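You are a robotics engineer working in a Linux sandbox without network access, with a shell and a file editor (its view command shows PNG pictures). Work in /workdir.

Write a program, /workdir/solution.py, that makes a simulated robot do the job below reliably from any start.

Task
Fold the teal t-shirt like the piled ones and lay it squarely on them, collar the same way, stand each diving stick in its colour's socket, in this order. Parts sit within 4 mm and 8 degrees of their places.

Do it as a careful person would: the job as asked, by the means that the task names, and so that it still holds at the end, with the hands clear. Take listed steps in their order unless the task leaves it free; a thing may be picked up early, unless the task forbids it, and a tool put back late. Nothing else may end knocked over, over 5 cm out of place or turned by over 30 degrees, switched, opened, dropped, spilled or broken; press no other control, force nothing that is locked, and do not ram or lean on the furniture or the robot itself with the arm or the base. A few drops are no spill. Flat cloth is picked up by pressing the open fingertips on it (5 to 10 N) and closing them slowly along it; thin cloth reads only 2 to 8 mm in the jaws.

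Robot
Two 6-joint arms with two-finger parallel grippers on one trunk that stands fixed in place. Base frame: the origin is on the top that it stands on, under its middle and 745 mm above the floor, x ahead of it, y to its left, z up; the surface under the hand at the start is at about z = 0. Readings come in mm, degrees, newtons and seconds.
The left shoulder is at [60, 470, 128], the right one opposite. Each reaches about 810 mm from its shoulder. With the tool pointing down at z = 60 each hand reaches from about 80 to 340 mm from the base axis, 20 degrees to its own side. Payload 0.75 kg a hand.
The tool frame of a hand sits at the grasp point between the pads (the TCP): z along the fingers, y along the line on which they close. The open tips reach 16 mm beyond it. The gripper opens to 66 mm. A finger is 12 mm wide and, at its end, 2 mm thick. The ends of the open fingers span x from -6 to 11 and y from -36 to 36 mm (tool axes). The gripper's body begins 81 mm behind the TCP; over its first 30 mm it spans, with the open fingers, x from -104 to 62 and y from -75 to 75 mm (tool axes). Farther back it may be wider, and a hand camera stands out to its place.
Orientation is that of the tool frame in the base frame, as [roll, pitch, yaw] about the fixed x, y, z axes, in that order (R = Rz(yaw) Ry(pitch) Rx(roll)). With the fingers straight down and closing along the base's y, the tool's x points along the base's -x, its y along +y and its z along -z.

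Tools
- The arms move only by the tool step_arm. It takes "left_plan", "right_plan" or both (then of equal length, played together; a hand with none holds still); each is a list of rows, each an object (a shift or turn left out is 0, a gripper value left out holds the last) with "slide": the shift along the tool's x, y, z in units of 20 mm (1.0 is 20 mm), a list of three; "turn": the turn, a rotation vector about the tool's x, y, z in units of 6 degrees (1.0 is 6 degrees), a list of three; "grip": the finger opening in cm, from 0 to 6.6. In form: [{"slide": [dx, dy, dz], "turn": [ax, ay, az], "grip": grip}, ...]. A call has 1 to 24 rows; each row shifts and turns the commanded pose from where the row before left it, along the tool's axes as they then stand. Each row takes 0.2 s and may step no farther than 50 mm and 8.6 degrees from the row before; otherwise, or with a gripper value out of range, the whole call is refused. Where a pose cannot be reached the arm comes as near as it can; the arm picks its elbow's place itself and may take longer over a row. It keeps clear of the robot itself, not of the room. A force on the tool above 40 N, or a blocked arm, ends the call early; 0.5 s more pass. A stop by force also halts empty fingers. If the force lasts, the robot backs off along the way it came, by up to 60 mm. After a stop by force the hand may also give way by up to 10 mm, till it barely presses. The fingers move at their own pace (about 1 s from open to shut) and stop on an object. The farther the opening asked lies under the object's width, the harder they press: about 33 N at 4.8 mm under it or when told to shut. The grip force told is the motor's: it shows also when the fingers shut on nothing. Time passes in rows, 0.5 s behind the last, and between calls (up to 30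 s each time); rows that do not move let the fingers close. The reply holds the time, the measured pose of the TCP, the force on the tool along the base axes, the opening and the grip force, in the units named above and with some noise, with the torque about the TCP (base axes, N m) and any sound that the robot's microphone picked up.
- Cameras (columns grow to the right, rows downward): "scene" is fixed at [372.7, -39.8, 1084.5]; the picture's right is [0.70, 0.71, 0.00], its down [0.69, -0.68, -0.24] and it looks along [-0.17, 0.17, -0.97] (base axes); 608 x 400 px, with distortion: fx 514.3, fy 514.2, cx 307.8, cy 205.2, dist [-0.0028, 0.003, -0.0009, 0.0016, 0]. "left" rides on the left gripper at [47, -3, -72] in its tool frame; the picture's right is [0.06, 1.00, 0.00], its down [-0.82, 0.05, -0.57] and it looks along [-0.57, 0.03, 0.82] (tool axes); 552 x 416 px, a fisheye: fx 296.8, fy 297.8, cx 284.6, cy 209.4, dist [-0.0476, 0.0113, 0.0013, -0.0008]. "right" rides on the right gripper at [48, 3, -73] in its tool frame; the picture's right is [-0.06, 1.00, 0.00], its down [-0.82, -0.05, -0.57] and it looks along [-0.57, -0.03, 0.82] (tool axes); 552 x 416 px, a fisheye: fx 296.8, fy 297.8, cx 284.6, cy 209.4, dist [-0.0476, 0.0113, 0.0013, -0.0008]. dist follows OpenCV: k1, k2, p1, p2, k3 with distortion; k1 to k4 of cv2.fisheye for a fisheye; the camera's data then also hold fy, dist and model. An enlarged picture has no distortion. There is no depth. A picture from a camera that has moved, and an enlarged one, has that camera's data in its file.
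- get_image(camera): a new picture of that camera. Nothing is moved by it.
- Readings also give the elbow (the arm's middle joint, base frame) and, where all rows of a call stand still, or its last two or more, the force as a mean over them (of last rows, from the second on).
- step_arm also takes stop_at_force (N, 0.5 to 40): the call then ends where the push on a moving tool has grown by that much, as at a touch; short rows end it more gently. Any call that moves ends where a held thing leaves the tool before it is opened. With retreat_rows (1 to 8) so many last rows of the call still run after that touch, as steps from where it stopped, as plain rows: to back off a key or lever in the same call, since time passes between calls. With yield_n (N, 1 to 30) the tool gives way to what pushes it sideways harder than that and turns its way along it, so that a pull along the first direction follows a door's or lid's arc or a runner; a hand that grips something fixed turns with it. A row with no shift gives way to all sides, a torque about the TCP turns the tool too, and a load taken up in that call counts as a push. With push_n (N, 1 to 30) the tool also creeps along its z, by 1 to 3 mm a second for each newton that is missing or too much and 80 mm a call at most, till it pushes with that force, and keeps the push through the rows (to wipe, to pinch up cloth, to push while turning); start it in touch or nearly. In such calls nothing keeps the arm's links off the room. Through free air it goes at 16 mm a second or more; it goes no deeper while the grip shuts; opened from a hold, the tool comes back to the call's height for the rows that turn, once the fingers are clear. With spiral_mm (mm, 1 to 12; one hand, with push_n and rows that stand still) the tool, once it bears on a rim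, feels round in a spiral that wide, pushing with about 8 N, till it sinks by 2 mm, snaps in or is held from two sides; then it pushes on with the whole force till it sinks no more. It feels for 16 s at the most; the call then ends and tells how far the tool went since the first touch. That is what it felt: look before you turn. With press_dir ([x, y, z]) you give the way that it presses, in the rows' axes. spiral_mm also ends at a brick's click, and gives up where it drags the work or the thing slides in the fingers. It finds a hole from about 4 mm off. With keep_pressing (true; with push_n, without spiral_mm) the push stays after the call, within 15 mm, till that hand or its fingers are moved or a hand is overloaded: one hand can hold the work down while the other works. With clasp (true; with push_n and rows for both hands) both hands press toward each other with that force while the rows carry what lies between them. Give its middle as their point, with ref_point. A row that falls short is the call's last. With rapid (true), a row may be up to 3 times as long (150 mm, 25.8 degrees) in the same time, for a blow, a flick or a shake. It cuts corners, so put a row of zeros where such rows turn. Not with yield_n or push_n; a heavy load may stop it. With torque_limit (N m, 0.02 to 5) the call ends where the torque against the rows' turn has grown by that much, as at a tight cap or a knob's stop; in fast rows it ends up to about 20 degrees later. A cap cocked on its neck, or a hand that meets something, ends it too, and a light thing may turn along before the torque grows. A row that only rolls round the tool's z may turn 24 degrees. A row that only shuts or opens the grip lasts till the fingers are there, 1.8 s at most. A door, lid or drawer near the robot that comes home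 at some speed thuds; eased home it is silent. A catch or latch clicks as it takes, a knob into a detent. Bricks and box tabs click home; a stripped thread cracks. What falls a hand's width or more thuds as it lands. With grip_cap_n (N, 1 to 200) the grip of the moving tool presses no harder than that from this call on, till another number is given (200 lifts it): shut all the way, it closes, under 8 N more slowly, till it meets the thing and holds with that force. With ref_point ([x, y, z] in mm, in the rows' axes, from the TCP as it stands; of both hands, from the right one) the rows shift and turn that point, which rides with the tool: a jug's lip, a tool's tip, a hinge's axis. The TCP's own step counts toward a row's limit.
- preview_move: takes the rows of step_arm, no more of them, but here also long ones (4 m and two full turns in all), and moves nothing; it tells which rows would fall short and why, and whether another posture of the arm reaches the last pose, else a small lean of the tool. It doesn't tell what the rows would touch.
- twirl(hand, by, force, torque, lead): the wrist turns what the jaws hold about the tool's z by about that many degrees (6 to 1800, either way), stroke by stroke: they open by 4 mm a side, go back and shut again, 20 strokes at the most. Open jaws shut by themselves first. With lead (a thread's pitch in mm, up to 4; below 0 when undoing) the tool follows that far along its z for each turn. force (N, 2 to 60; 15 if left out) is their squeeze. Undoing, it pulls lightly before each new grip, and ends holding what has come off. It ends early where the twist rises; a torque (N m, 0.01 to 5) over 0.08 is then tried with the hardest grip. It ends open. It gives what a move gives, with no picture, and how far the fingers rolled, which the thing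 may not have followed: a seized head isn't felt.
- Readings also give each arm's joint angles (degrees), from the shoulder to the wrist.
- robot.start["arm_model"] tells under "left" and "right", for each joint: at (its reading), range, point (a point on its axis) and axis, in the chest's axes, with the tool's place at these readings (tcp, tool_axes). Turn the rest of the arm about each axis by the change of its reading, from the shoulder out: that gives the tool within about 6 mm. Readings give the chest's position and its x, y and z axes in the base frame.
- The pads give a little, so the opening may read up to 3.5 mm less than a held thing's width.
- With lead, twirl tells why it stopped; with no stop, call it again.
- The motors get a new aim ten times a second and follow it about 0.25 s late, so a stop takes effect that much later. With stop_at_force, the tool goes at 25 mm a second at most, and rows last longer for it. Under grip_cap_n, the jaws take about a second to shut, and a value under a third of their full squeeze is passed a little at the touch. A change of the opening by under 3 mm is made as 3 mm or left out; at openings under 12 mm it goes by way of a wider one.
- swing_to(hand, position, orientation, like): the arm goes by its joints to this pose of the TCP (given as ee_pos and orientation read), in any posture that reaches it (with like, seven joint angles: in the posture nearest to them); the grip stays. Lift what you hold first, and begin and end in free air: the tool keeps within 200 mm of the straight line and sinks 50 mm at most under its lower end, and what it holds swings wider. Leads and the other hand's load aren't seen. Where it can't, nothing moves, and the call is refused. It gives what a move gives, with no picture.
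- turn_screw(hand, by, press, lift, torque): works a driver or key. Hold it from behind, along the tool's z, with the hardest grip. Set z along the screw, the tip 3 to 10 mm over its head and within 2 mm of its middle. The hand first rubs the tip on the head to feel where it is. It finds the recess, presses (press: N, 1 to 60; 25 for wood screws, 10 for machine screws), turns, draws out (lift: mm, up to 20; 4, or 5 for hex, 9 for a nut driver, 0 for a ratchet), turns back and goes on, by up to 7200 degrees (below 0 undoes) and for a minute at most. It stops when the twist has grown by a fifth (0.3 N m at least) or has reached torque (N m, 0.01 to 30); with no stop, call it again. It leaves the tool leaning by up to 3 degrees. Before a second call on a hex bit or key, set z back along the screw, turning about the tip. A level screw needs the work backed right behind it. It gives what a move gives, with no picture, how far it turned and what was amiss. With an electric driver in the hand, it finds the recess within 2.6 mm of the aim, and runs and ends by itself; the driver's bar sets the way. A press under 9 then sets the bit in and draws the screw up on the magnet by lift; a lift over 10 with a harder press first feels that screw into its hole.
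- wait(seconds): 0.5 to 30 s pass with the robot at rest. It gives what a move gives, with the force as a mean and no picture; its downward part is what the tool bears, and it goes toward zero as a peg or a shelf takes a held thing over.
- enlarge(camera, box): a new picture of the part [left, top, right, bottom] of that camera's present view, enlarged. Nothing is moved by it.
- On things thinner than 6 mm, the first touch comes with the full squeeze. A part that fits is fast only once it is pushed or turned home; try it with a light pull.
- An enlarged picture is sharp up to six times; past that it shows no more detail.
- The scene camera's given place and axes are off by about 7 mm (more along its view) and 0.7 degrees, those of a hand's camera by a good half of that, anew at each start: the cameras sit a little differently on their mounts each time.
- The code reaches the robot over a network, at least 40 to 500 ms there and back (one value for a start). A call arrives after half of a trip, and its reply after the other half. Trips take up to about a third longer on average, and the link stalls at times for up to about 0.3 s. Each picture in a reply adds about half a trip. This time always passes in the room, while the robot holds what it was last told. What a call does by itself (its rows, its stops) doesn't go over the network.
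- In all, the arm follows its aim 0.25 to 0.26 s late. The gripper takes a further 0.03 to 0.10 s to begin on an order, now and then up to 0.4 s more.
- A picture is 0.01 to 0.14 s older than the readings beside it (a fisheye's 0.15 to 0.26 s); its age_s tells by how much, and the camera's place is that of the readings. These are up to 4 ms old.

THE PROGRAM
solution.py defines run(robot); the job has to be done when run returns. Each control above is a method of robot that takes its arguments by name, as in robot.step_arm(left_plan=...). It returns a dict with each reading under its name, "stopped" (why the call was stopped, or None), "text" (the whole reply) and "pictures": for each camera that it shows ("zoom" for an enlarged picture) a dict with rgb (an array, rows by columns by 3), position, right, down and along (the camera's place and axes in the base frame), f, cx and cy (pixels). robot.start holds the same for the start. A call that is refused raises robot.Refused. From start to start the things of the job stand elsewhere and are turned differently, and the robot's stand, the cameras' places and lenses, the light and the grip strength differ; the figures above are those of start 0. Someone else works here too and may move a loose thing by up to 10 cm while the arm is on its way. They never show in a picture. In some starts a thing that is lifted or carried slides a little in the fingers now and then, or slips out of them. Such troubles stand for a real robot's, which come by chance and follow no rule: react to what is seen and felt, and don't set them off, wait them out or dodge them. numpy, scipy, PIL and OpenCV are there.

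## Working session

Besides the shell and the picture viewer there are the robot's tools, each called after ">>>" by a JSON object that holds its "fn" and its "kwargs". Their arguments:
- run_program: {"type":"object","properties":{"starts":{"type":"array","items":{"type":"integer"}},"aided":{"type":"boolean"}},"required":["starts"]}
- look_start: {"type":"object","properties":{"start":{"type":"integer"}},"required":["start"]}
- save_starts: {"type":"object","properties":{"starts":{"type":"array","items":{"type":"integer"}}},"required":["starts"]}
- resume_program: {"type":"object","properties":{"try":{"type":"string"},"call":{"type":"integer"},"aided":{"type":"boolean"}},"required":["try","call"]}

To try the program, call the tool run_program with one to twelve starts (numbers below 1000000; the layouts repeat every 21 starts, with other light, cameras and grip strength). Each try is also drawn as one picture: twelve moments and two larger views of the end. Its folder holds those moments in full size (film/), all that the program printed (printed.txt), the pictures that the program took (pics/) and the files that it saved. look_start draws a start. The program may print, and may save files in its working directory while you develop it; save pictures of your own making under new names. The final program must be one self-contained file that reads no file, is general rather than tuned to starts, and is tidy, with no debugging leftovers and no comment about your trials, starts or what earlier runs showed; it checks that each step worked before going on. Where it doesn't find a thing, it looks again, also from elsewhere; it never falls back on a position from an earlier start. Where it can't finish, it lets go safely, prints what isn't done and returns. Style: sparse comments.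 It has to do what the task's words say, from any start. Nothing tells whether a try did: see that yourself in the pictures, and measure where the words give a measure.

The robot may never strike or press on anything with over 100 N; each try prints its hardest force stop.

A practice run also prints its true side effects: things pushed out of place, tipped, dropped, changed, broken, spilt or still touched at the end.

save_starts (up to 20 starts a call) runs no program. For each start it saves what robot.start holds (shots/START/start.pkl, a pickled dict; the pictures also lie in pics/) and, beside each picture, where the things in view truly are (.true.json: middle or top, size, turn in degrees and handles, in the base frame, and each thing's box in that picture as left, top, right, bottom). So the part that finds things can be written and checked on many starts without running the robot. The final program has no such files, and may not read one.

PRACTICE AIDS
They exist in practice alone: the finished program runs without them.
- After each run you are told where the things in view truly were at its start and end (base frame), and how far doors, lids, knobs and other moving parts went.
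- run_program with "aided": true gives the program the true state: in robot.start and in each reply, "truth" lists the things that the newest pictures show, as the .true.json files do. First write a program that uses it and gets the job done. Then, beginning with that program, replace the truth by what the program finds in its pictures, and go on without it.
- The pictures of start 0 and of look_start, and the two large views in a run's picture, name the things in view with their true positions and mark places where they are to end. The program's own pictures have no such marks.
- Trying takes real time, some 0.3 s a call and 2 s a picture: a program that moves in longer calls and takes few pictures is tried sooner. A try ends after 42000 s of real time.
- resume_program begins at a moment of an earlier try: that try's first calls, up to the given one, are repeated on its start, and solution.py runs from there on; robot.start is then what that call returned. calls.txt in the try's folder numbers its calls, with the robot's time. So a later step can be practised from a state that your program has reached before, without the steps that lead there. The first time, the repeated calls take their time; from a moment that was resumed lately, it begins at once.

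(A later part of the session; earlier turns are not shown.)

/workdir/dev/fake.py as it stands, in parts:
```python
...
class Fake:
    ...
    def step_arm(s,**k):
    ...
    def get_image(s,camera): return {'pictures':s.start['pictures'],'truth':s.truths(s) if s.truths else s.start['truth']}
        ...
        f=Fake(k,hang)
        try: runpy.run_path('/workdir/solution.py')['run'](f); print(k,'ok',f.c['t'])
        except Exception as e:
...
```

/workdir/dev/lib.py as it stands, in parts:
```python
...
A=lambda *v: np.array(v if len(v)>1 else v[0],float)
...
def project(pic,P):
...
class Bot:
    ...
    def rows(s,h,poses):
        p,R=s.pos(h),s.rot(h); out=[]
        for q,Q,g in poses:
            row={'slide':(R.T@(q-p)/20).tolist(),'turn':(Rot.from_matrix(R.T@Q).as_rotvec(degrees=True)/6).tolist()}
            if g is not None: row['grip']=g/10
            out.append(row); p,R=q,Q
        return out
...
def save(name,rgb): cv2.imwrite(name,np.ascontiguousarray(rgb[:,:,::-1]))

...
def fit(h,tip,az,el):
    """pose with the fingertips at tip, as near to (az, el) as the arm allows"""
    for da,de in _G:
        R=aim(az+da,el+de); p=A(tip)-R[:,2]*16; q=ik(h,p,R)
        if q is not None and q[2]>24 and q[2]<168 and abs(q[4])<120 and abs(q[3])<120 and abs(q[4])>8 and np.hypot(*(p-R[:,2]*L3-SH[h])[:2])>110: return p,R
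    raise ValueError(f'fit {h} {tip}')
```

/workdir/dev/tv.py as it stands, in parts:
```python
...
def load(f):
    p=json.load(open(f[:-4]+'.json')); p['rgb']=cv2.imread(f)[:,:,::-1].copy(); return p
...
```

View /workdir/dev/t.png

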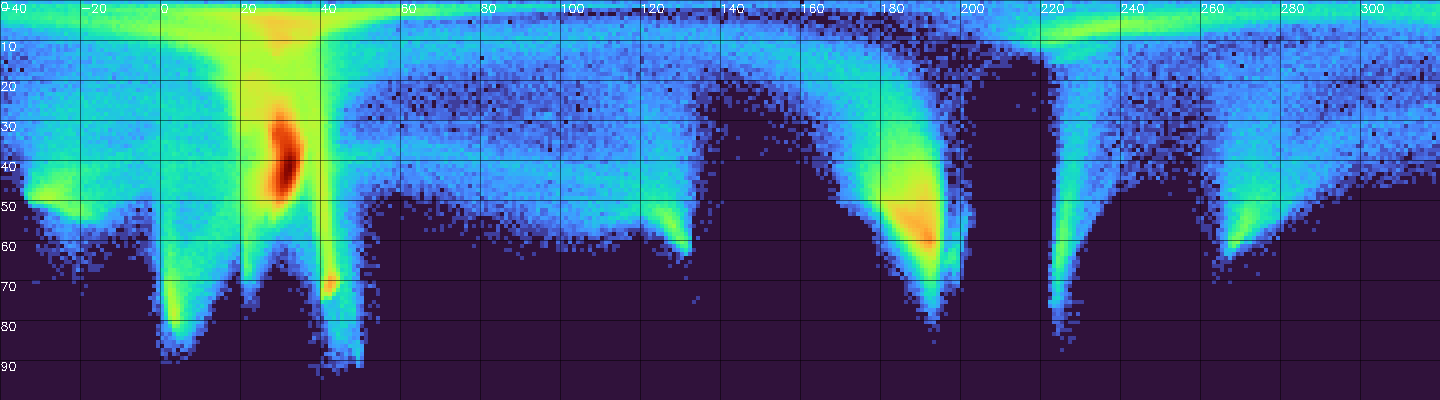

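```bash
cd /workdir/dev; python - <<'EOF'
from lib import *
ims=[]
for cam in('left','right'):
    acc=0
    for k in range(23):
        st=pickle.load(open(f'/workdir/shots/{k}/start.pkl','rb')); p=st['pictures'][cam]; g=p['rgb'].max(2).astype(float); acc=acc+(g<0.55*np.median(g[:150]))
    im=cv2.cvtColor((255-acc/23*255).astype(np.uint8),cv2.COLOR_GRAY2RGB)
    R=Rot.from_euler('xyz',st[cam+'_orientation'],degrees=True).as_matrix(); t=A(st[cam+'_ee_pos'])
    F=A([[-8,29,19],[13,29,19],[13,40,19],[-8,40,19],[-24,28,-50],[24,30,-40],[24,62,-40],[-20,75,-60],[-104,28,-81],[-104,80,-81],[30,80,-62]])
    for s in(1,-1):
        P=F*[1,s,1]; P=np.vstack([a+(b-a)*f for a in P for b in P for f in(0,.25,.5)])
        h=cv2.convexHull(project(p,t+P@R.T).astype(np.int32)); cv2.polylines(im,[h],True,(255,0,0))
    for x in range(0,552,50):
        for y in range(0,416,50): cv2.drawMarker(im,(x,y),(0,160,0),0,5)
    ims.append(im)
save('t.png',np.hstack(ims))
for k in range(23):
    st=pickle.load(open(f'/workdir/shots/{k}/start.pkl','rb')); print(k,st['chest position'],st['arm_model']['left']['point'][1],st['left_ee_pos'],st['right_ee_pos'],st['pictures']['left']['f'],st['pictures']['right']['f']) if k%4==0 else 0
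EOF
grep -h -o "stopped in row.*" /workdir/runs/009_start*/calls.txt | head -5; head -c 1500 /workdir/runs/009_start4/calls.txt
```

```text
0 [0.1, -0.1, 127.8] [60.0, 470.0, 0.0] [249.3, 387.6, 312.0] [288.6, 0.8, 227.2] 296.8 296.8
4 [-0.1, 0.1, 127.9] [60.0, 470.0, 0.0] [415.0, 364.0, 229.6] [289.1, -12.4, 227.7] 296.8 296.8
8 [0.1, 0.1, 128.1] [60.0, 470.0, 0.0] [339.3, 304.1, 276.8] [395.6, -469.1, 203.5] 296.8 296.8
12 [0.0, -0.1, 128.0] [60.0, 470.0, 0.0] [319.7, 148.8, 229.3] [329.2, -126.5, 228.6] 296.8 296.8
16 [0.1, 0.1, 127.8] [60.0, 470.0, 0.0] [313.2, 161.9, 229.3] [320.1, -149.0, 264.3] 296.8 296.8
20 [-0.0, -0.1, 128.0] [60.0, 470.0, 0.0] [314.0, 343.6, 251.4] [395.8, -470.7, 203.4] 296.8 296.8
1 2.5 s step_arm
2 3.9 s step_arm
3 12.7 s step_arm
4 17.0 s step_arm
5 21.1 s step_arm
6 23.1 s step_arm
7 25.8 s step_arm
8 25.9 s get_image
9 28.0 s step_arm
10 28.1 s get_image
11 31.3 s step_arm
12 31.4 s get_image
13 31.6 s get_image
14 33.0 s step_arm
15 46.0 s step_arm
16 47.2 s step_arm
17 56.5 s step_arm
18 57.7 s step_arm
19 62.9 s step_arm
20 63.0 s get_image
21 67.7 s step_arm
22 69.8 s step_arm
23 70.7 s step_arm
24 70.8 s get_image
25 73.0 s step_arm
26 73.1 s get_image
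```

View /workdir/dev/t.png

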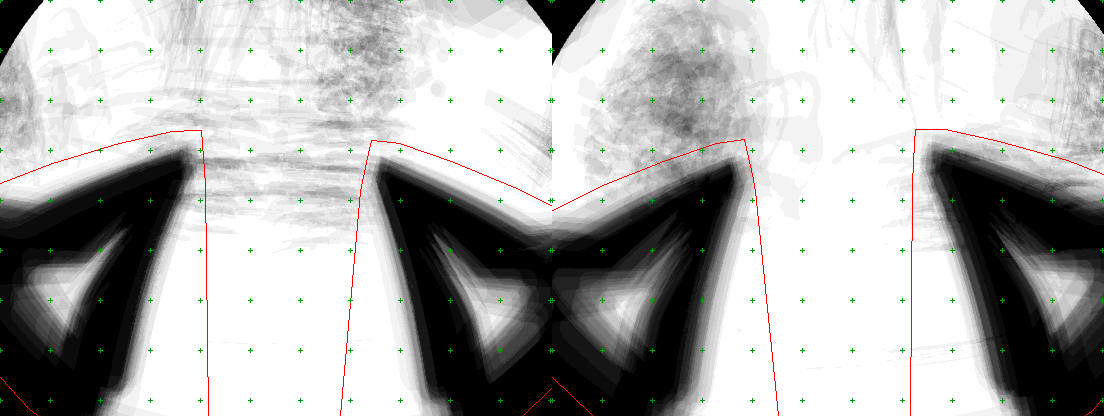

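```bash
mkdir -p /workdir/dev/src; cd /workdir/dev; cat > src/a_core.py <<'EOF'
"""Fold the teal t-shirt onto the pile, then stand the diving sticks in their sockets.

Lengths are in mm, angles in degrees, places in the robot's base frame.
"""
import itertools

import cv2
import numpy as np
from scipy.optimize import least_squares
import os, pickle, time  #D


class Trouble(Exception):
    """A step that could not be carried out."""


# ---------------------------------------------------------------- geometry

def vec(*v):
    return np.array(v[0] if len(v) == 1 else v, float)


UP = vec(0, 0, 1)
TOOL = vec([[0, 0, 1], [0, 1, 0], [-1, 0, 0]])
TIP = 16.0
norm = np.linalg.norm


def unit(v):
    return vec(v) / (norm(v) + 1e-12)


def at(p, z):
    return vec(p[0], p[1], z)


def heading(v):
    return np.degrees(np.arctan2(v[1], v[0]))


def bearing(angle):
    return vec(np.cos(np.radians(angle)), np.sin(np.radians(angle)))


def left_of(v):
    return vec(-v[1], v[0])


def wrap(angle, period=360):
    return (angle + period / 2) % period - period / 2


def spin(axis, angle):
    c, s = np.cos(np.radians(angle)), np.sin(np.radians(angle))
    if axis == "x":
        return np.array([[1, 0, 0], [0, c, -s], [0, s, c]])
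    if axis == "y":
        return np.array([[c, 0, s], [0, 1, 0], [-s, 0, c]])
    return np.array([[c, -s, 0], [s, c, 0], [0, 0, 1]])


def turned(rotvec):
    return cv2.Rodrigues(np.radians(rotvec))[0]


def turn_between(a, b):
    """Rotation vector from frame a to frame b, in the axes of a."""
    return np.degrees(cv2.Rodrigues(a.T @ b)[0].ravel())


def aim(azimuth, dip, roll=0.0):
    """Tool frame pointing to an azimuth and below level; at roll 0 the camera is underneath."""
    return spin("z", azimuth) @ spin("y", dip) @ spin("x", roll) @ TOOL


def blend(a, b, t):
    return a[0] + (b[0] - a[0]) * t, a[1] @ turned(turn_between(a[1], b[1]) * t)


def by_tips(tips, frame):
    return vec(tips) - frame[:, 2] * TIP, frame


def tips_of(pose):
    return pose[0] + pose[1][:, 2] * TIP


# ---------------------------------------------------------------- arms

class Arm:
    """Kinematics of one arm. `error` holds its joint offsets and its camera's mounting error."""

    UPPER, FORE, HAND, BEND = 305.9, 300.0, 199.7, 11.3
    LOW = vec(-172, -101, 6, -172, -101, -172)
    HIGH = vec(172, 67, 174, 172, 122, 172)

    def __init__(self, name, start):
        self.name = name
        self.shoulder = vec(start["chest position"]) + start["arm_model"][name]["point"][1]
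        self.mirror = np.diag([1.0, -1.0 if name == "left" else 1.0, 1.0])
        self.error = np.zeros(12)

    def forward(self, q):
        base, lean = spin("z", q[0]), np.radians(q[1] + self.BEND)
        fore = base @ spin("y", q[1] + q[2] - 90)
        frame = fore @ spin("x", q[3]) @ spin("y", q[4]) @ spin("x", q[5]) @ TOOL
        p = base @ vec(np.sin(lean), 0, np.cos(lean)) * self.UPPER
        p += fore[:, 0] * self.FORE + frame[:, 2] * self.HAND
        return self.shoulder + self.mirror @ p, self.mirror @ frame @ self.mirror

    def inverse(self, pose, near=None):
        frame = self.mirror @ pose[1] @ self.mirror
        wrist = self.mirror @ (pose[0] - self.shoulder) - frame[:, 2] * self.HAND
        r, d = np.hypot(*wrist[:2]), norm(wrist)
        if not 110 < d < self.UPPER + self.FORE - 4 or r < 60:
            return None
        lean = np.arctan2(r, wrist[2]) - np.arccos(
            (self.UPPER ** 2 + d * d - self.FORE ** 2) / (2 * self.UPPER * d))
        rise = np.degrees(np.arctan2(wrist[2] - self.UPPER * np.cos(lean), r - self.UPPER * np.sin(lean)))
        waist, lean = heading(wrist), np.degrees(lean) - self.BEND
        m = (spin("z", waist) @ spin("y", -rise)).T @ frame @ TOOL.T
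        bend = np.degrees(np.arccos(np.clip(m[0, 0], -1, 1)))
        options = [vec(waist, lean, 90 - lean - rise, heading((-s * m[2, 0], s * m[1, 0])), s * bend,
                       heading((s * m[0, 2], s * m[0, 1]))) for s in (1, -1)]
        options = [q for q in options if (q >= self.LOW).all() and (q <= self.HIGH).all()]
        near = np.zeros(6) if near is None else near
        return min(options, key=lambda q: np.abs(q - near)[3:] @ [2, 1, 1], default=None)

    def shifted(self, pose, q, offsets):
        """A pose that rides on the tool at joint angles q, once these are changed by offsets."""
        (p0, f0), (p1, f1) = self.forward(q), self.forward(q + offsets)
        return p1 + f1 @ f0.T @ (pose[0] - p0), f1 @ f0.T @ pose[1]

    def toward(self, p):
        return heading(vec(p[:2]) - self.shoulder[:2])

    def distance(self, p):
        return norm(vec(p[:2]) - self.shoulder[:2])

    def easy(self, pose):
        """Whether the pose is reached with some room at every joint."""
        q = self.inverse(pose)
        wrist = pose[0] - pose[1][:, 2] * self.HAND
        return (q is not None and 24 < q[2] < 166 and abs(q[3]) < 110 and abs(q[4]) < 118
                and abs(q[5]) < 160 and (abs(q[4]) > 20 or abs(q[3]) < 3) and self.distance(wrist) > 110)

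    def pose_at(self, tips, dip=90, roll=0.0, azimuth=None):
        """Pose with the fingertips at a point and a dip as near to the asked one as can be."""
        azimuth = self.toward(tips) if azimuth is None else azimuth
        lowest = 38 if tips[2] < 40 else 38 - (tips[2] - 40) / 2
        for option in sorted(np.arange(max(lowest, -50), 135, 2.0), key=lambda a: abs(a - dip)):
            pose = by_tips(tips, aim(azimuth, option, roll))
            if self.easy(pose):
                return pose
        return None

    def route(self, q, start, end, steps=30):
        """Poses from start to end: straight where the joints allow it, else by the joints."""
        poses, now = [], q
        for i in range(1, steps + 1):
            pose = blend(start, end, i / steps)
            step = self.inverse(pose, now)
            if step is not None and (np.abs(step - now).max() < 25 or max(abs(now[4]), abs(step[4])) < 12):
                now = step
            elif i > 3:
                break
            poses.append(pose)
        else:
            return poses, now
        goal = self.inverse(end, q)
        if goal is None:
            raise Trouble(f"the {self.name} hand cannot reach {end[0].round()}")
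        return [self.forward(q + (goal - q) * i / steps) for i in range(1, steps + 1)], goal


# ---------------------------------------------------------------- pictures

WOOD = vec(155, 125, 90)
COLOURS = {  # hue range, least saturation
    "pink": (315, 352, 0.33), "red": (354, 373, 0.55), "yellow": (38, 62, 0.60),
    "green": (85, 145, 0.33), "blue": (215, 245, 0.35), "purple": (255, 300, 0.35),
    "teal": (160, 208, 0.27),
}
FINGER = vec([3, 30, 19], [12, 30, 19], [12, 38, 19], [18, 80, -45], [-20, 85, -81], [-20, 33, -65], [-8, 30, 0])


class Grid:
    """A top view's raster: rows run along x, columns along y."""

    def __init__(self, low, high, step):
        self.low, self.step = vec(low[:2]), step
        self.xy = np.stack(np.meshgrid(np.arange(low[0], high[0], step), np.arange(low[1], high[1], step),
                                       indexing="ij"), -1)
        self.shape = self.xy.shape[:2]

    def places(self, pixels):
        return self.low + vec(pixels).reshape(-1, 2)[:, ::-1] * self.step

    def pixels(self, places):
        return (((vec(places)[..., :2] - self.low) / self.step)[..., ::-1]).round().astype(np.int32)

    def fill(self, polygon):
        return cv2.fillPoly(np.zeros(self.shape, np.uint8), [self.pixels(polygon)], 1) > 0

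    def disc(self, diameter):
        return cv2.getStructuringElement(cv2.MORPH_ELLIPSE, (int(diameter / self.step) | 1,) * 2)

    def outlines(self, mask):
        found = cv2.findContours(mask.astype(np.uint8), cv2.RETR_EXTERNAL, cv2.CHAIN_APPROX_NONE)[0]
        return [self.places(c) for c in sorted(found, key=cv2.contourArea, reverse=True)]


class View:
    """A hand camera's picture, taken with open fingers."""

    def __init__(self, picture, arm, q, tool):
        self.picture, self.arm, self.q = picture, arm, q
        self.given = vec(picture["position"]), np.column_stack([picture[k] for k in ("right", "down", "along")])
        self.clear = np.zeros(picture["rgb"].shape[:2], np.uint8)
        cv2.circle(self.clear, (round(picture["cx"]), round(picture["cy"])), round(picture["f"]), 1, -1)
        self.clear[[0, -1]] = self.clear[:, [0, -1]] = 0
        for side in (1, -1):
            edge = np.vstack([np.linspace(a, b, 8) for a, b in zip(FINGER, np.roll(FINGER, -1, 0))])
            outline = self.pixels(tool[0] + (edge * [1, side, 1]) @ tool[1].T, self.given)
            cv2.fillPoly(self.clear, [outline.round().astype(np.int32)], 0)
        self.rgb = picture["rgb"].astype(np.float32)

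    def pose(self, error=None):
        error = self.arm.error if error is None else error
        p, frame = self.arm.shifted(self.given, self.q, error[:6])
        return p + frame @ error[6:9], frame @ turned(error[9:])

    def pixels(self, points, pose=None):
        p, frame = pose or self.pose()
        x, y, z = ((vec(points).reshape(-1, 3) - p) @ frame).T
        r = np.hypot(x, y) + 1e-9
        angle = np.minimum(np.arctan2(r, z), 1.7)
        scale = angle * np.polyval([*self.picture["dist"][3::-1], 1], angle ** 2) / r
        return np.column_stack([x * scale * self.picture["f"] + self.picture["cx"],
                                y * scale * self.picture["fy"] + self.picture["cy"]])

    def top(self, grid, z):
        """The picture laid on the plane at height z, and where that plane is in sight."""
        points = np.dstack([grid.xy, np.full(grid.shape, z)])
        uv = self.pixels(points).astype(np.float32).reshape(*grid.shape, 2)
        return (cv2.remap(self.rgb, uv, None, cv2.INTER_LINEAR),
                cv2.remap(self.clear, uv, None, cv2.INTER_NEAREST) > 0)

    def balance(self, gain):
        """White-balance on the table's wood, or with the given gain where little of it shows."""
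        rgb, seen = self.top(Grid((120, -700), (500, 600), 10), 0)
        hue, saturation, value = cv2.cvtColor(rgb, cv2.COLOR_RGB2HSV).transpose(2, 0, 1)
        wood = seen & (np.abs(hue - 32) < 12) & (np.abs(saturation - 0.42) < 0.2) & (value > 60) & (value < 250)
        if wood.sum() > 300:
            gain = WOOD / np.median(rgb[wood], 0)
        self.rgb = (self.rgb * gain).astype(np.float32)
        return gain


def coloured(rgb, name):
    hue, saturation, value = cv2.cvtColor(rgb, cv2.COLOR_RGB2HSV).transpose(2, 0, 1)
    low, high, least = COLOURS[name]
    return ((hue - low) % 360 < high - low) & (saturation > least) & (value > 22)


def tidy(mask, grid, specks, gaps):
    mask = cv2.morphologyEx(mask.astype(np.uint8), cv2.MORPH_OPEN, grid.disc(specks))
    return cv2.morphologyEx(mask, cv2.MORPH_CLOSE, grid.disc(gaps)) > 0


def measure(outline):
    """Middle, long direction, length, width and area of an outline's convex hull."""
    hull = cv2.convexHull(outline.astype(np.float32))
    m = cv2.moments(hull)
    if m["m00"] < 1:
        return outline[0], vec(1, 0), 0.0, 0.0, 0.0
    along = bearing(heading((m["mu20"] - m["mu02"], 2 * m["mu11"])) / 2)
    return (vec(m["m10"], m["m01"]) / m["m00"], along, np.ptp(outline @ along),
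            np.ptp(outline @ left_of(along)), m["m00"])


# ---------------------------------------------------------------- robot

class Rig:
    """Moves the hands and takes pictures. Poses are true ones, corrected by the arms' calibration."""

    def __init__(self, robot):
        self.robot, self.last = robot, robot.start
        self.arms = {name: Arm(name, robot.start) for name in ("left", "right")}
        self.gain = {name: np.ones(3) for name in self.arms}
        self.calls, self.t0, self.truth = 0, time.time(), {t['name']: t for t in robot.start.get('truth', [])}  #D

    def log(self, *a):  #D
        with open('log.txt', 'a') as f:  #D
            print(f'[{self.calls} t={self.last["t"]} r={time.time() - self.t0:.0f}]', *[np.round(x, 1).tolist() if isinstance(x, (np.ndarray, float)) else x for x in a], file=f)  #D

    def state(self, tag, hands=('left', 'right')):  #D
        self.log(tag, *[f"{h[0]}:{tips_of(self.pose(h)).round().astype(int).tolist()} F{self.force(h).round().astype(int).tolist()} w{self.width(h)} g{self.last[h + '_grasp_force']}" for h in hands], (self.last['stopped'] or '')[:200])  #D

    def joints(self, hand):
        return np.delete(vec(self.last[hand + "_joint angles"]), 2)

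    def read_pose(self, hand):
        roll, pitch, yaw = self.last[hand + "_orientation"]
        return vec(self.last[hand + "_ee_pos"]), spin("z", yaw) @ spin("y", pitch) @ spin("x", roll)

    def pose(self, hand):
        arm = self.arms[hand]
        return arm.shifted(self.read_pose(hand), self.joints(hand), arm.error[:6])

    def tips(self, hand):
        return tips_of(self.pose(hand))

    def width(self, hand):
        return self.last[hand + "_width"]

    def force(self, hand):
        return vec(self.last[hand + "_contact_force"])

    def step(self, plans, **options):
        """Play rows; tells whether they ran to their end."""
        for i in range(0, len(next(iter(plans.values()))), 24):
            self.last = self.robot.step_arm(**{h + "_plan": rows[i:i + 24] for h, rows in plans.items()}, **options)
            self.calls += 1  #D
            self.truth.update({t['name']: t for t in self.last.get('truth', [])})  #D
            if self.last["stopped"]:
                self.state('STOP', plans)  #D
                return False
        return True

    def move(self, left=None, right=None, stride=47, rest=0, **options):
        """Take each hand through its waypoints (place, frame[, opening]); both keep in step."""
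        ways = {h: w if isinstance(w, list) else [w] for h, w in (("left", left), ("right", right)) if w is not None}
        now = {h: self.read_pose(h) for h in ways}
        q = {h: self.joints(h) for h in ways}
        plans = {h: [] for h in ways}
        for points in zip(*ways.values()):
            paths, cost = {}, 1e-4
            for h, point in zip(ways, points):
                arm = self.arms[h]
                goal = arm.inverse(point[:2], q[h])
                end = point[:2] if goal is None else arm.shifted(point[:2], goal, -arm.error[:6])
                path, q[h] = arm.route(q[h], now[h], end)
                paths[h] = [now[h]] + path
                cost = np.maximum(cost, [max(norm(a[0] - b[0]) / stride, norm(turn_between(a[1], b[1])) / 8.0)
                                         for a, b in zip(paths[h], path)])
            spent = np.r_[0, np.cumsum(cost)]
            for t in np.interp(np.linspace(0, spent[-1], int(spent[-1]) + 2)[1:], spent, np.arange(len(spent))):
                i = min(int(t), len(cost) - 1)
                for h, point in zip(ways, points):
                    pose = blend(paths[h][i], paths[h][i + 1], t - i)
                    plans[h].append(row(now[h][1].T @ (pose[0] - now[h][0]), turn_between(now[h][1], pose[1]),
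                                        *point[2:]))
                    now[h] = pose
        return self.step({h: rows + [row()] * rest for h, rows in plans.items()}, **options)

    def settle(self, tolerance=2.0, **goals):
        """Make up for the joints' sag and friction."""
        for _ in range(3):
            off = {h: goal[:2] for h, goal in goals.items() if norm(self.pose(h)[0] - goal[0]) > tolerance}
            if not off or not self.move(**off):
                break

    def grip(self, hands, opening, rows=3):
        return self.step({h: [row(opening=opening)] * rows for h in hands})

    def look(self, hand):
        r = self.robot.get_image(camera=hand)  #D
        self.calls += 1  #D
        self.truth.update({t['name']: t for t in r.get('truth', [])})  #D
        picture = r["pictures"][hand]  #D
        picture = self.robot.get_image(camera=hand)["pictures"][hand]  #F
        view = View(picture, self.arms[hand], self.joints(hand), self.read_pose(hand))
        self.gain[hand] = view.balance(self.gain[hand])
        pickle.dump((picture, hand, self.joints(hand), self.read_pose(hand), self.arms[hand].error, self.gain[hand], self.truth), open(f'v{self.calls:03d}.pkl', 'wb'))  #D
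        return view


def row(slide=(0, 0, 0.02), turn=(0, 0, 0), opening=None):
    step = {"slide": [float(x) / 20 for x in slide], "turn": [float(x) / 6 for x in turn]}
    return step if opening is None else {**step, "grip": float(opening) / 10}


def viewing_pose(arm, target, distance, swing=0.0, slant=0.0, roll=0.0):
    """Tool pose that has the target in the part of the picture that the fingers leave free.

    The line of sight leans by slant from the vertical, away from the shoulder turned by swing.
    """
    azimuth = arm.toward(target) + swing
    sight = aim(azimuth, 90 - slant, roll)
    frame = sight @ spin("y", 15)
    return vec(target) - sight[:, 2] * distance - frame @ vec(47, 0, -72), frame
EOF
cat > src/b_marks.py <<'EOF'


# ---------------------------------------------------------------- sticks, sockets, calibration

STICKS = ("purple", "green", "pink", "yellow", "blue", "red")
STICK_LENGTH, STICK_AXIS, SOCKET_TOP, SOCKET_MIDDLE = 120.0, 8.0, 36.0, 22.0
BENCH = Grid((60, -180), (620, 680), 1.0)


def whole_blobs(rgb, seen, grid, colour, gaps):
    """Measures of the blobs of a colour that nothing cuts off."""
    inside = cv2.erode(seen.astype(np.uint8), grid.disc(5)) > 0
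    outlines = grid.outlines(tidy(coloured(rgb, colour) & seen, grid, 3, gaps))
    return [measure(o) for o in outlines if len(o) > 40 and inside[tuple(grid.pixels(o).T[::-1])].all()]


def lying_sticks(view, slack=0.1, grid=BENCH):
    """Middle and direction of each stick that lies in full view."""
    rgb, seen = view.top(grid, STICK_AXIS)
    found = {}
    for colour in STICKS:
        mask = tidy(coloured(rgb, colour) & seen, grid, 5, 1)
        parts = [o for o in grid.outlines(mask) if len(o) > 40 and measure(o)[3] < 45][:7]
        inside = cv2.erode(seen.astype(np.uint8), grid.disc(5)) > 0
        best = slack
        for count in (1, 2, 3):
            for group in itertools.combinations(parts, count):
                outline = np.vstack(group)
                middle, along, length, width, area = measure(outline)
                filled = sum(measure(o)[4] for o in group) / max(area, 1)
                miss = abs(length / (STICK_LENGTH + 2) - 1)
                if (miss < best and 11 < width < 45 and filled > 0.68
                        and inside[tuple(grid.pixels(outline).T[::-1])].all()):
                    best, found[colour] = miss, (middle, along)
    return found


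def sockets(view, grid=BENCH):
    """Middle of each socket in view: a round blob of colour beside others of its kind."""
    rgb, seen = view.top(grid, SOCKET_MIDDLE)
    blobs = [(colour, middle) for colour in STICKS
             for middle, _, length, width, _ in whole_blobs(rgb, seen, grid, colour, 13)
             if 23 < width < 42 and length < 85]
    mates = lambda p, colour: {c for c, q in blobs if c != colour and 38 < norm(p - q) < 80}
    return {c: p for c, p in sorted(blobs, key=lambda b: len(mates(b[1], b[0]))) if len(mates(p, c)) >= 2}


def sightings(view, slack):
    marks = {("stick", c): at(p, STICK_AXIS) for c, (p, _) in lying_sticks(view, slack).items()}
    marks.update({("socket", c): at(p, SOCKET_MIDDLE) for c, p in sockets(view).items()})
    return marks


def adjust(arms, views, slack):
    """Bundle adjustment of both arms' errors and of the sticks' and sockets' places."""
    seen = [sightings(view, slack) for view in views]
    names = sorted({name for marks in seen for name in marks})
    if not names:
        return {}, dict.fromkeys(arms, 0)
    guess = vec([np.median([marks[n] for marks in seen if n in marks], 0) for n in names])
    data = [(view, [names.index(n) for n in marks], view.pixels(list(marks.values())),
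             vec([0.5 if n[0] == "socket" else 1 for n in marks])[:, None]) for view, marks in zip(views, seen) if marks]
    spread = np.tile(vec(1.0, 0.7, 1.0, 2.5, 1.5, 2.0, 2.0, 2.0, 2.0, 0.3, 0.3, 0.3), 2)
    freedom = vec([[40, 40, 3 if n[0] == "socket" else 0.4] for n in names])

    def unpack(x):
        return dict(zip(arms, (x[:24] * spread).reshape(2, 12))), guess + x[24:].reshape(-1, 3) * freedom

    def misses(x):
        errors, points = unpack(x)
        pixels = np.concatenate([((view.pixels(points[i], view.pose(errors[view.arm.name])) - uv) * weight).ravel()
                                 for view, i, uv, weight in data]) / 0.6
        return np.r_[np.sign(pixels) * np.sqrt(4 * np.log1p(pixels ** 2 / 4)), x]

    x = np.r_[np.concatenate([arm.error for arm in arms.values()]) / spread, np.zeros(guess.size)]
    r = least_squares(misses, x, max_nfev=40)  #D
    x = r.x  #D
    x = least_squares(misses, x, max_nfev=40).x  #F
    errors, points = unpack(x)
    for name, arm in arms.items():
        arm.error = errors[name]
    adjust.fit, adjust.spread = r, spread  #D
    counts = {h: sum(len(i) for view, i, _, _ in data if view.arm.name == h) for h in arms}
    return dict(zip(names, points)), counts
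EOF
cat > build.py <<'EOF'
"""build.py [final] : joins src/*.py into solution.py; lines tagged #D are for development, #F for the final file"""
import sys,glob,re
final='final' in sys.argv; extra=[a for a in sys.argv[1:] if a.endswith('.py')]
src=''.join(open(f).read() for f in sorted(glob.glob('/workdir/dev/src/*.py'))+extra)
out=[]
for l in src.split('\n'):
    if l.endswith('#D'):
        if not final: out.append(l)
    elif l.endswith('#F'):
        if final: out.append(l[:-2].rstrip())
    else: out.append(l)
txt='\n'.join(out)
if final: txt=re.sub(r'\n{3,}(?=[ ]+\S)','\n\n',re.sub(r'\n{4,}','\n\n\n',txt))
open('/workdir/solution.py','w').write(txt)
if not final: open('/workdir/dev/sol.py','w').write(txt)
EOF
python build.py; cat > t_cal.py <<'EOF'
from sol import *
import sys
SOCK={'purple':(-50,-25),'green':(-50,25),'pink':(0,-25),'yellow':(0,25),'blue':(50,-25),'red':(50,25)}
class R: pass
for k in sys.argv[1:]:
    st,out=pickle.load(open(f'/workdir/runs/010_start{k}/cal.pkl','rb')); T={t['name']:t for t in st['truth']}
    r=R(); r.start=st; rig=Rig(r); views=[]
    for h,rd,p,_ in out[5:]:
        rig.last=rd; v=View(p,rig.arms[h],rig.joints(h),rig.read_pose(h)); rig.gain[h]=v.balance(rig.gain[h]); views.append(v)
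    t0=time.time()
    for slack in(.2,.08): marks,c=adjust(rig.arms,views,slack)
    print(k,c,round(time.time()-t0),[ (h,a.error.round(1).tolist()) for h,a in rig.arms.items()], 'res',np.median(np.abs(adjust.fit.fun[:-60])).round(2))
    print('   ',[(p-(T[n[1]+' diving stick']['centre'] if n[0]=='stick' else vec(T['diving stick stand']['centre'])+[*SOCK[n[1]],4])).round(0).astype(int).tolist() for n,p in marks.items()])
cv2.imwrite('t.png',np.hstack([(v.rgb*(.5+.5*v.clear[...,None]))[...,::-1] for v in(views[0],views[-1])]))
EOF
python t_cal.py 8 3 12 26
```

```text
8 {'left': 70, 'right': 22} 23 [('left', [1.1, 0.4, -0.1, -3.0, 0.9, 0.5, 0.3, -1.9, -3.5, -0.0, -0.2, -0.1]), ('right', [1.0, 0.4, -0.6, -1.9, -1.1, 0.8, 0.8, -0.9, 4.1, 0.1, -0.1, -0.1])] res 0.43
    [[-3, 2, 3], [-4, 3, 1], [-4, 2, 1], [-5, 3, -1], [-3, 3, 5], [-3, 3, 5], [-2, 0, 0], [-4, 1, 0], [-3, 1, 0], [-5, 0, 0], [-4, 1, 0], [-4, 1, 0]]
3 {'left': 57, 'right': 29} 26 [('left', [1.4, 0.3, 0.1, -3.5, 1.5, -0.2, 2.0, 0.1, -1.1, -0.4, 0.2, 0.1]), ('right', [0.4, -0.0, 0.2, -1.2, 1.8, -1.4, 2.4, 1.2, 0.8, -0.0, 0.3, 0.2])] res 0.28
    [[-7, -1, 1], [-7, 2, 1], [-8, 0, 0], [-9, 0, 0], [-7, 1, 4], [-7, 1, 4], [-7, 0, 0], [-8, 0, 0], [-6, 0, 0], [-8, 0, 0], [-7, 0, 0], [-9, 0, 0]]
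12 {'left': 70, 'right': 53} 24 [('left', [0.6, 0.2, 0.2, -2.4, 0.7, -3.2, 0.8, -1.7, 3.1, -0.4, 0.0, 0.1]), ('right', [0.2, 0.1, -0.0, 0.7, 0.2, -0.6, -0.1, 1.2, -1.4, -0.3, 0.2, 0.1])] res 0.28
    [[-3, 2, 2], [-4, 2, 3], [-4, 2, 2], [-4, 1, 1], [-3, 3, 6], [-4, 1, 6], [-4, 4, 0], [-4, 4, 0], [-3, 2, 0], [-2, 5, 0], [-4, 3, 0], [-4, 4, 0]]
26 {'left': 69, 'right': 26} 23 [('left', [-1.1, 0.6, -0.4, 2.0, 0.5, 2.1, 1.1, 0.1, 2.4, -0.7, -0.2, -0.2]), ('right', [1.3, 0.2, -0.2, -2.3, -1.4, 1.2, -0.3, 0.6, 1.6, -0.2, 0.1, 0.1])] res 0.44
    [[1, 0, 3], [0, 0, 2], [0, 0, 1], [-2, 1, -1], [1, 2, 5], [0, 1, 5], [1, 3, 0], [2, 0, 0], [0, 1, 0], [1, -1, 0], [0, 1, 0], [1, 1, 0]][ WARN:0@97.356] global loadsave.cpp:1063 imwrite_ Unsupported depth image for selected encoder is fallbacked to CV_8U.
```

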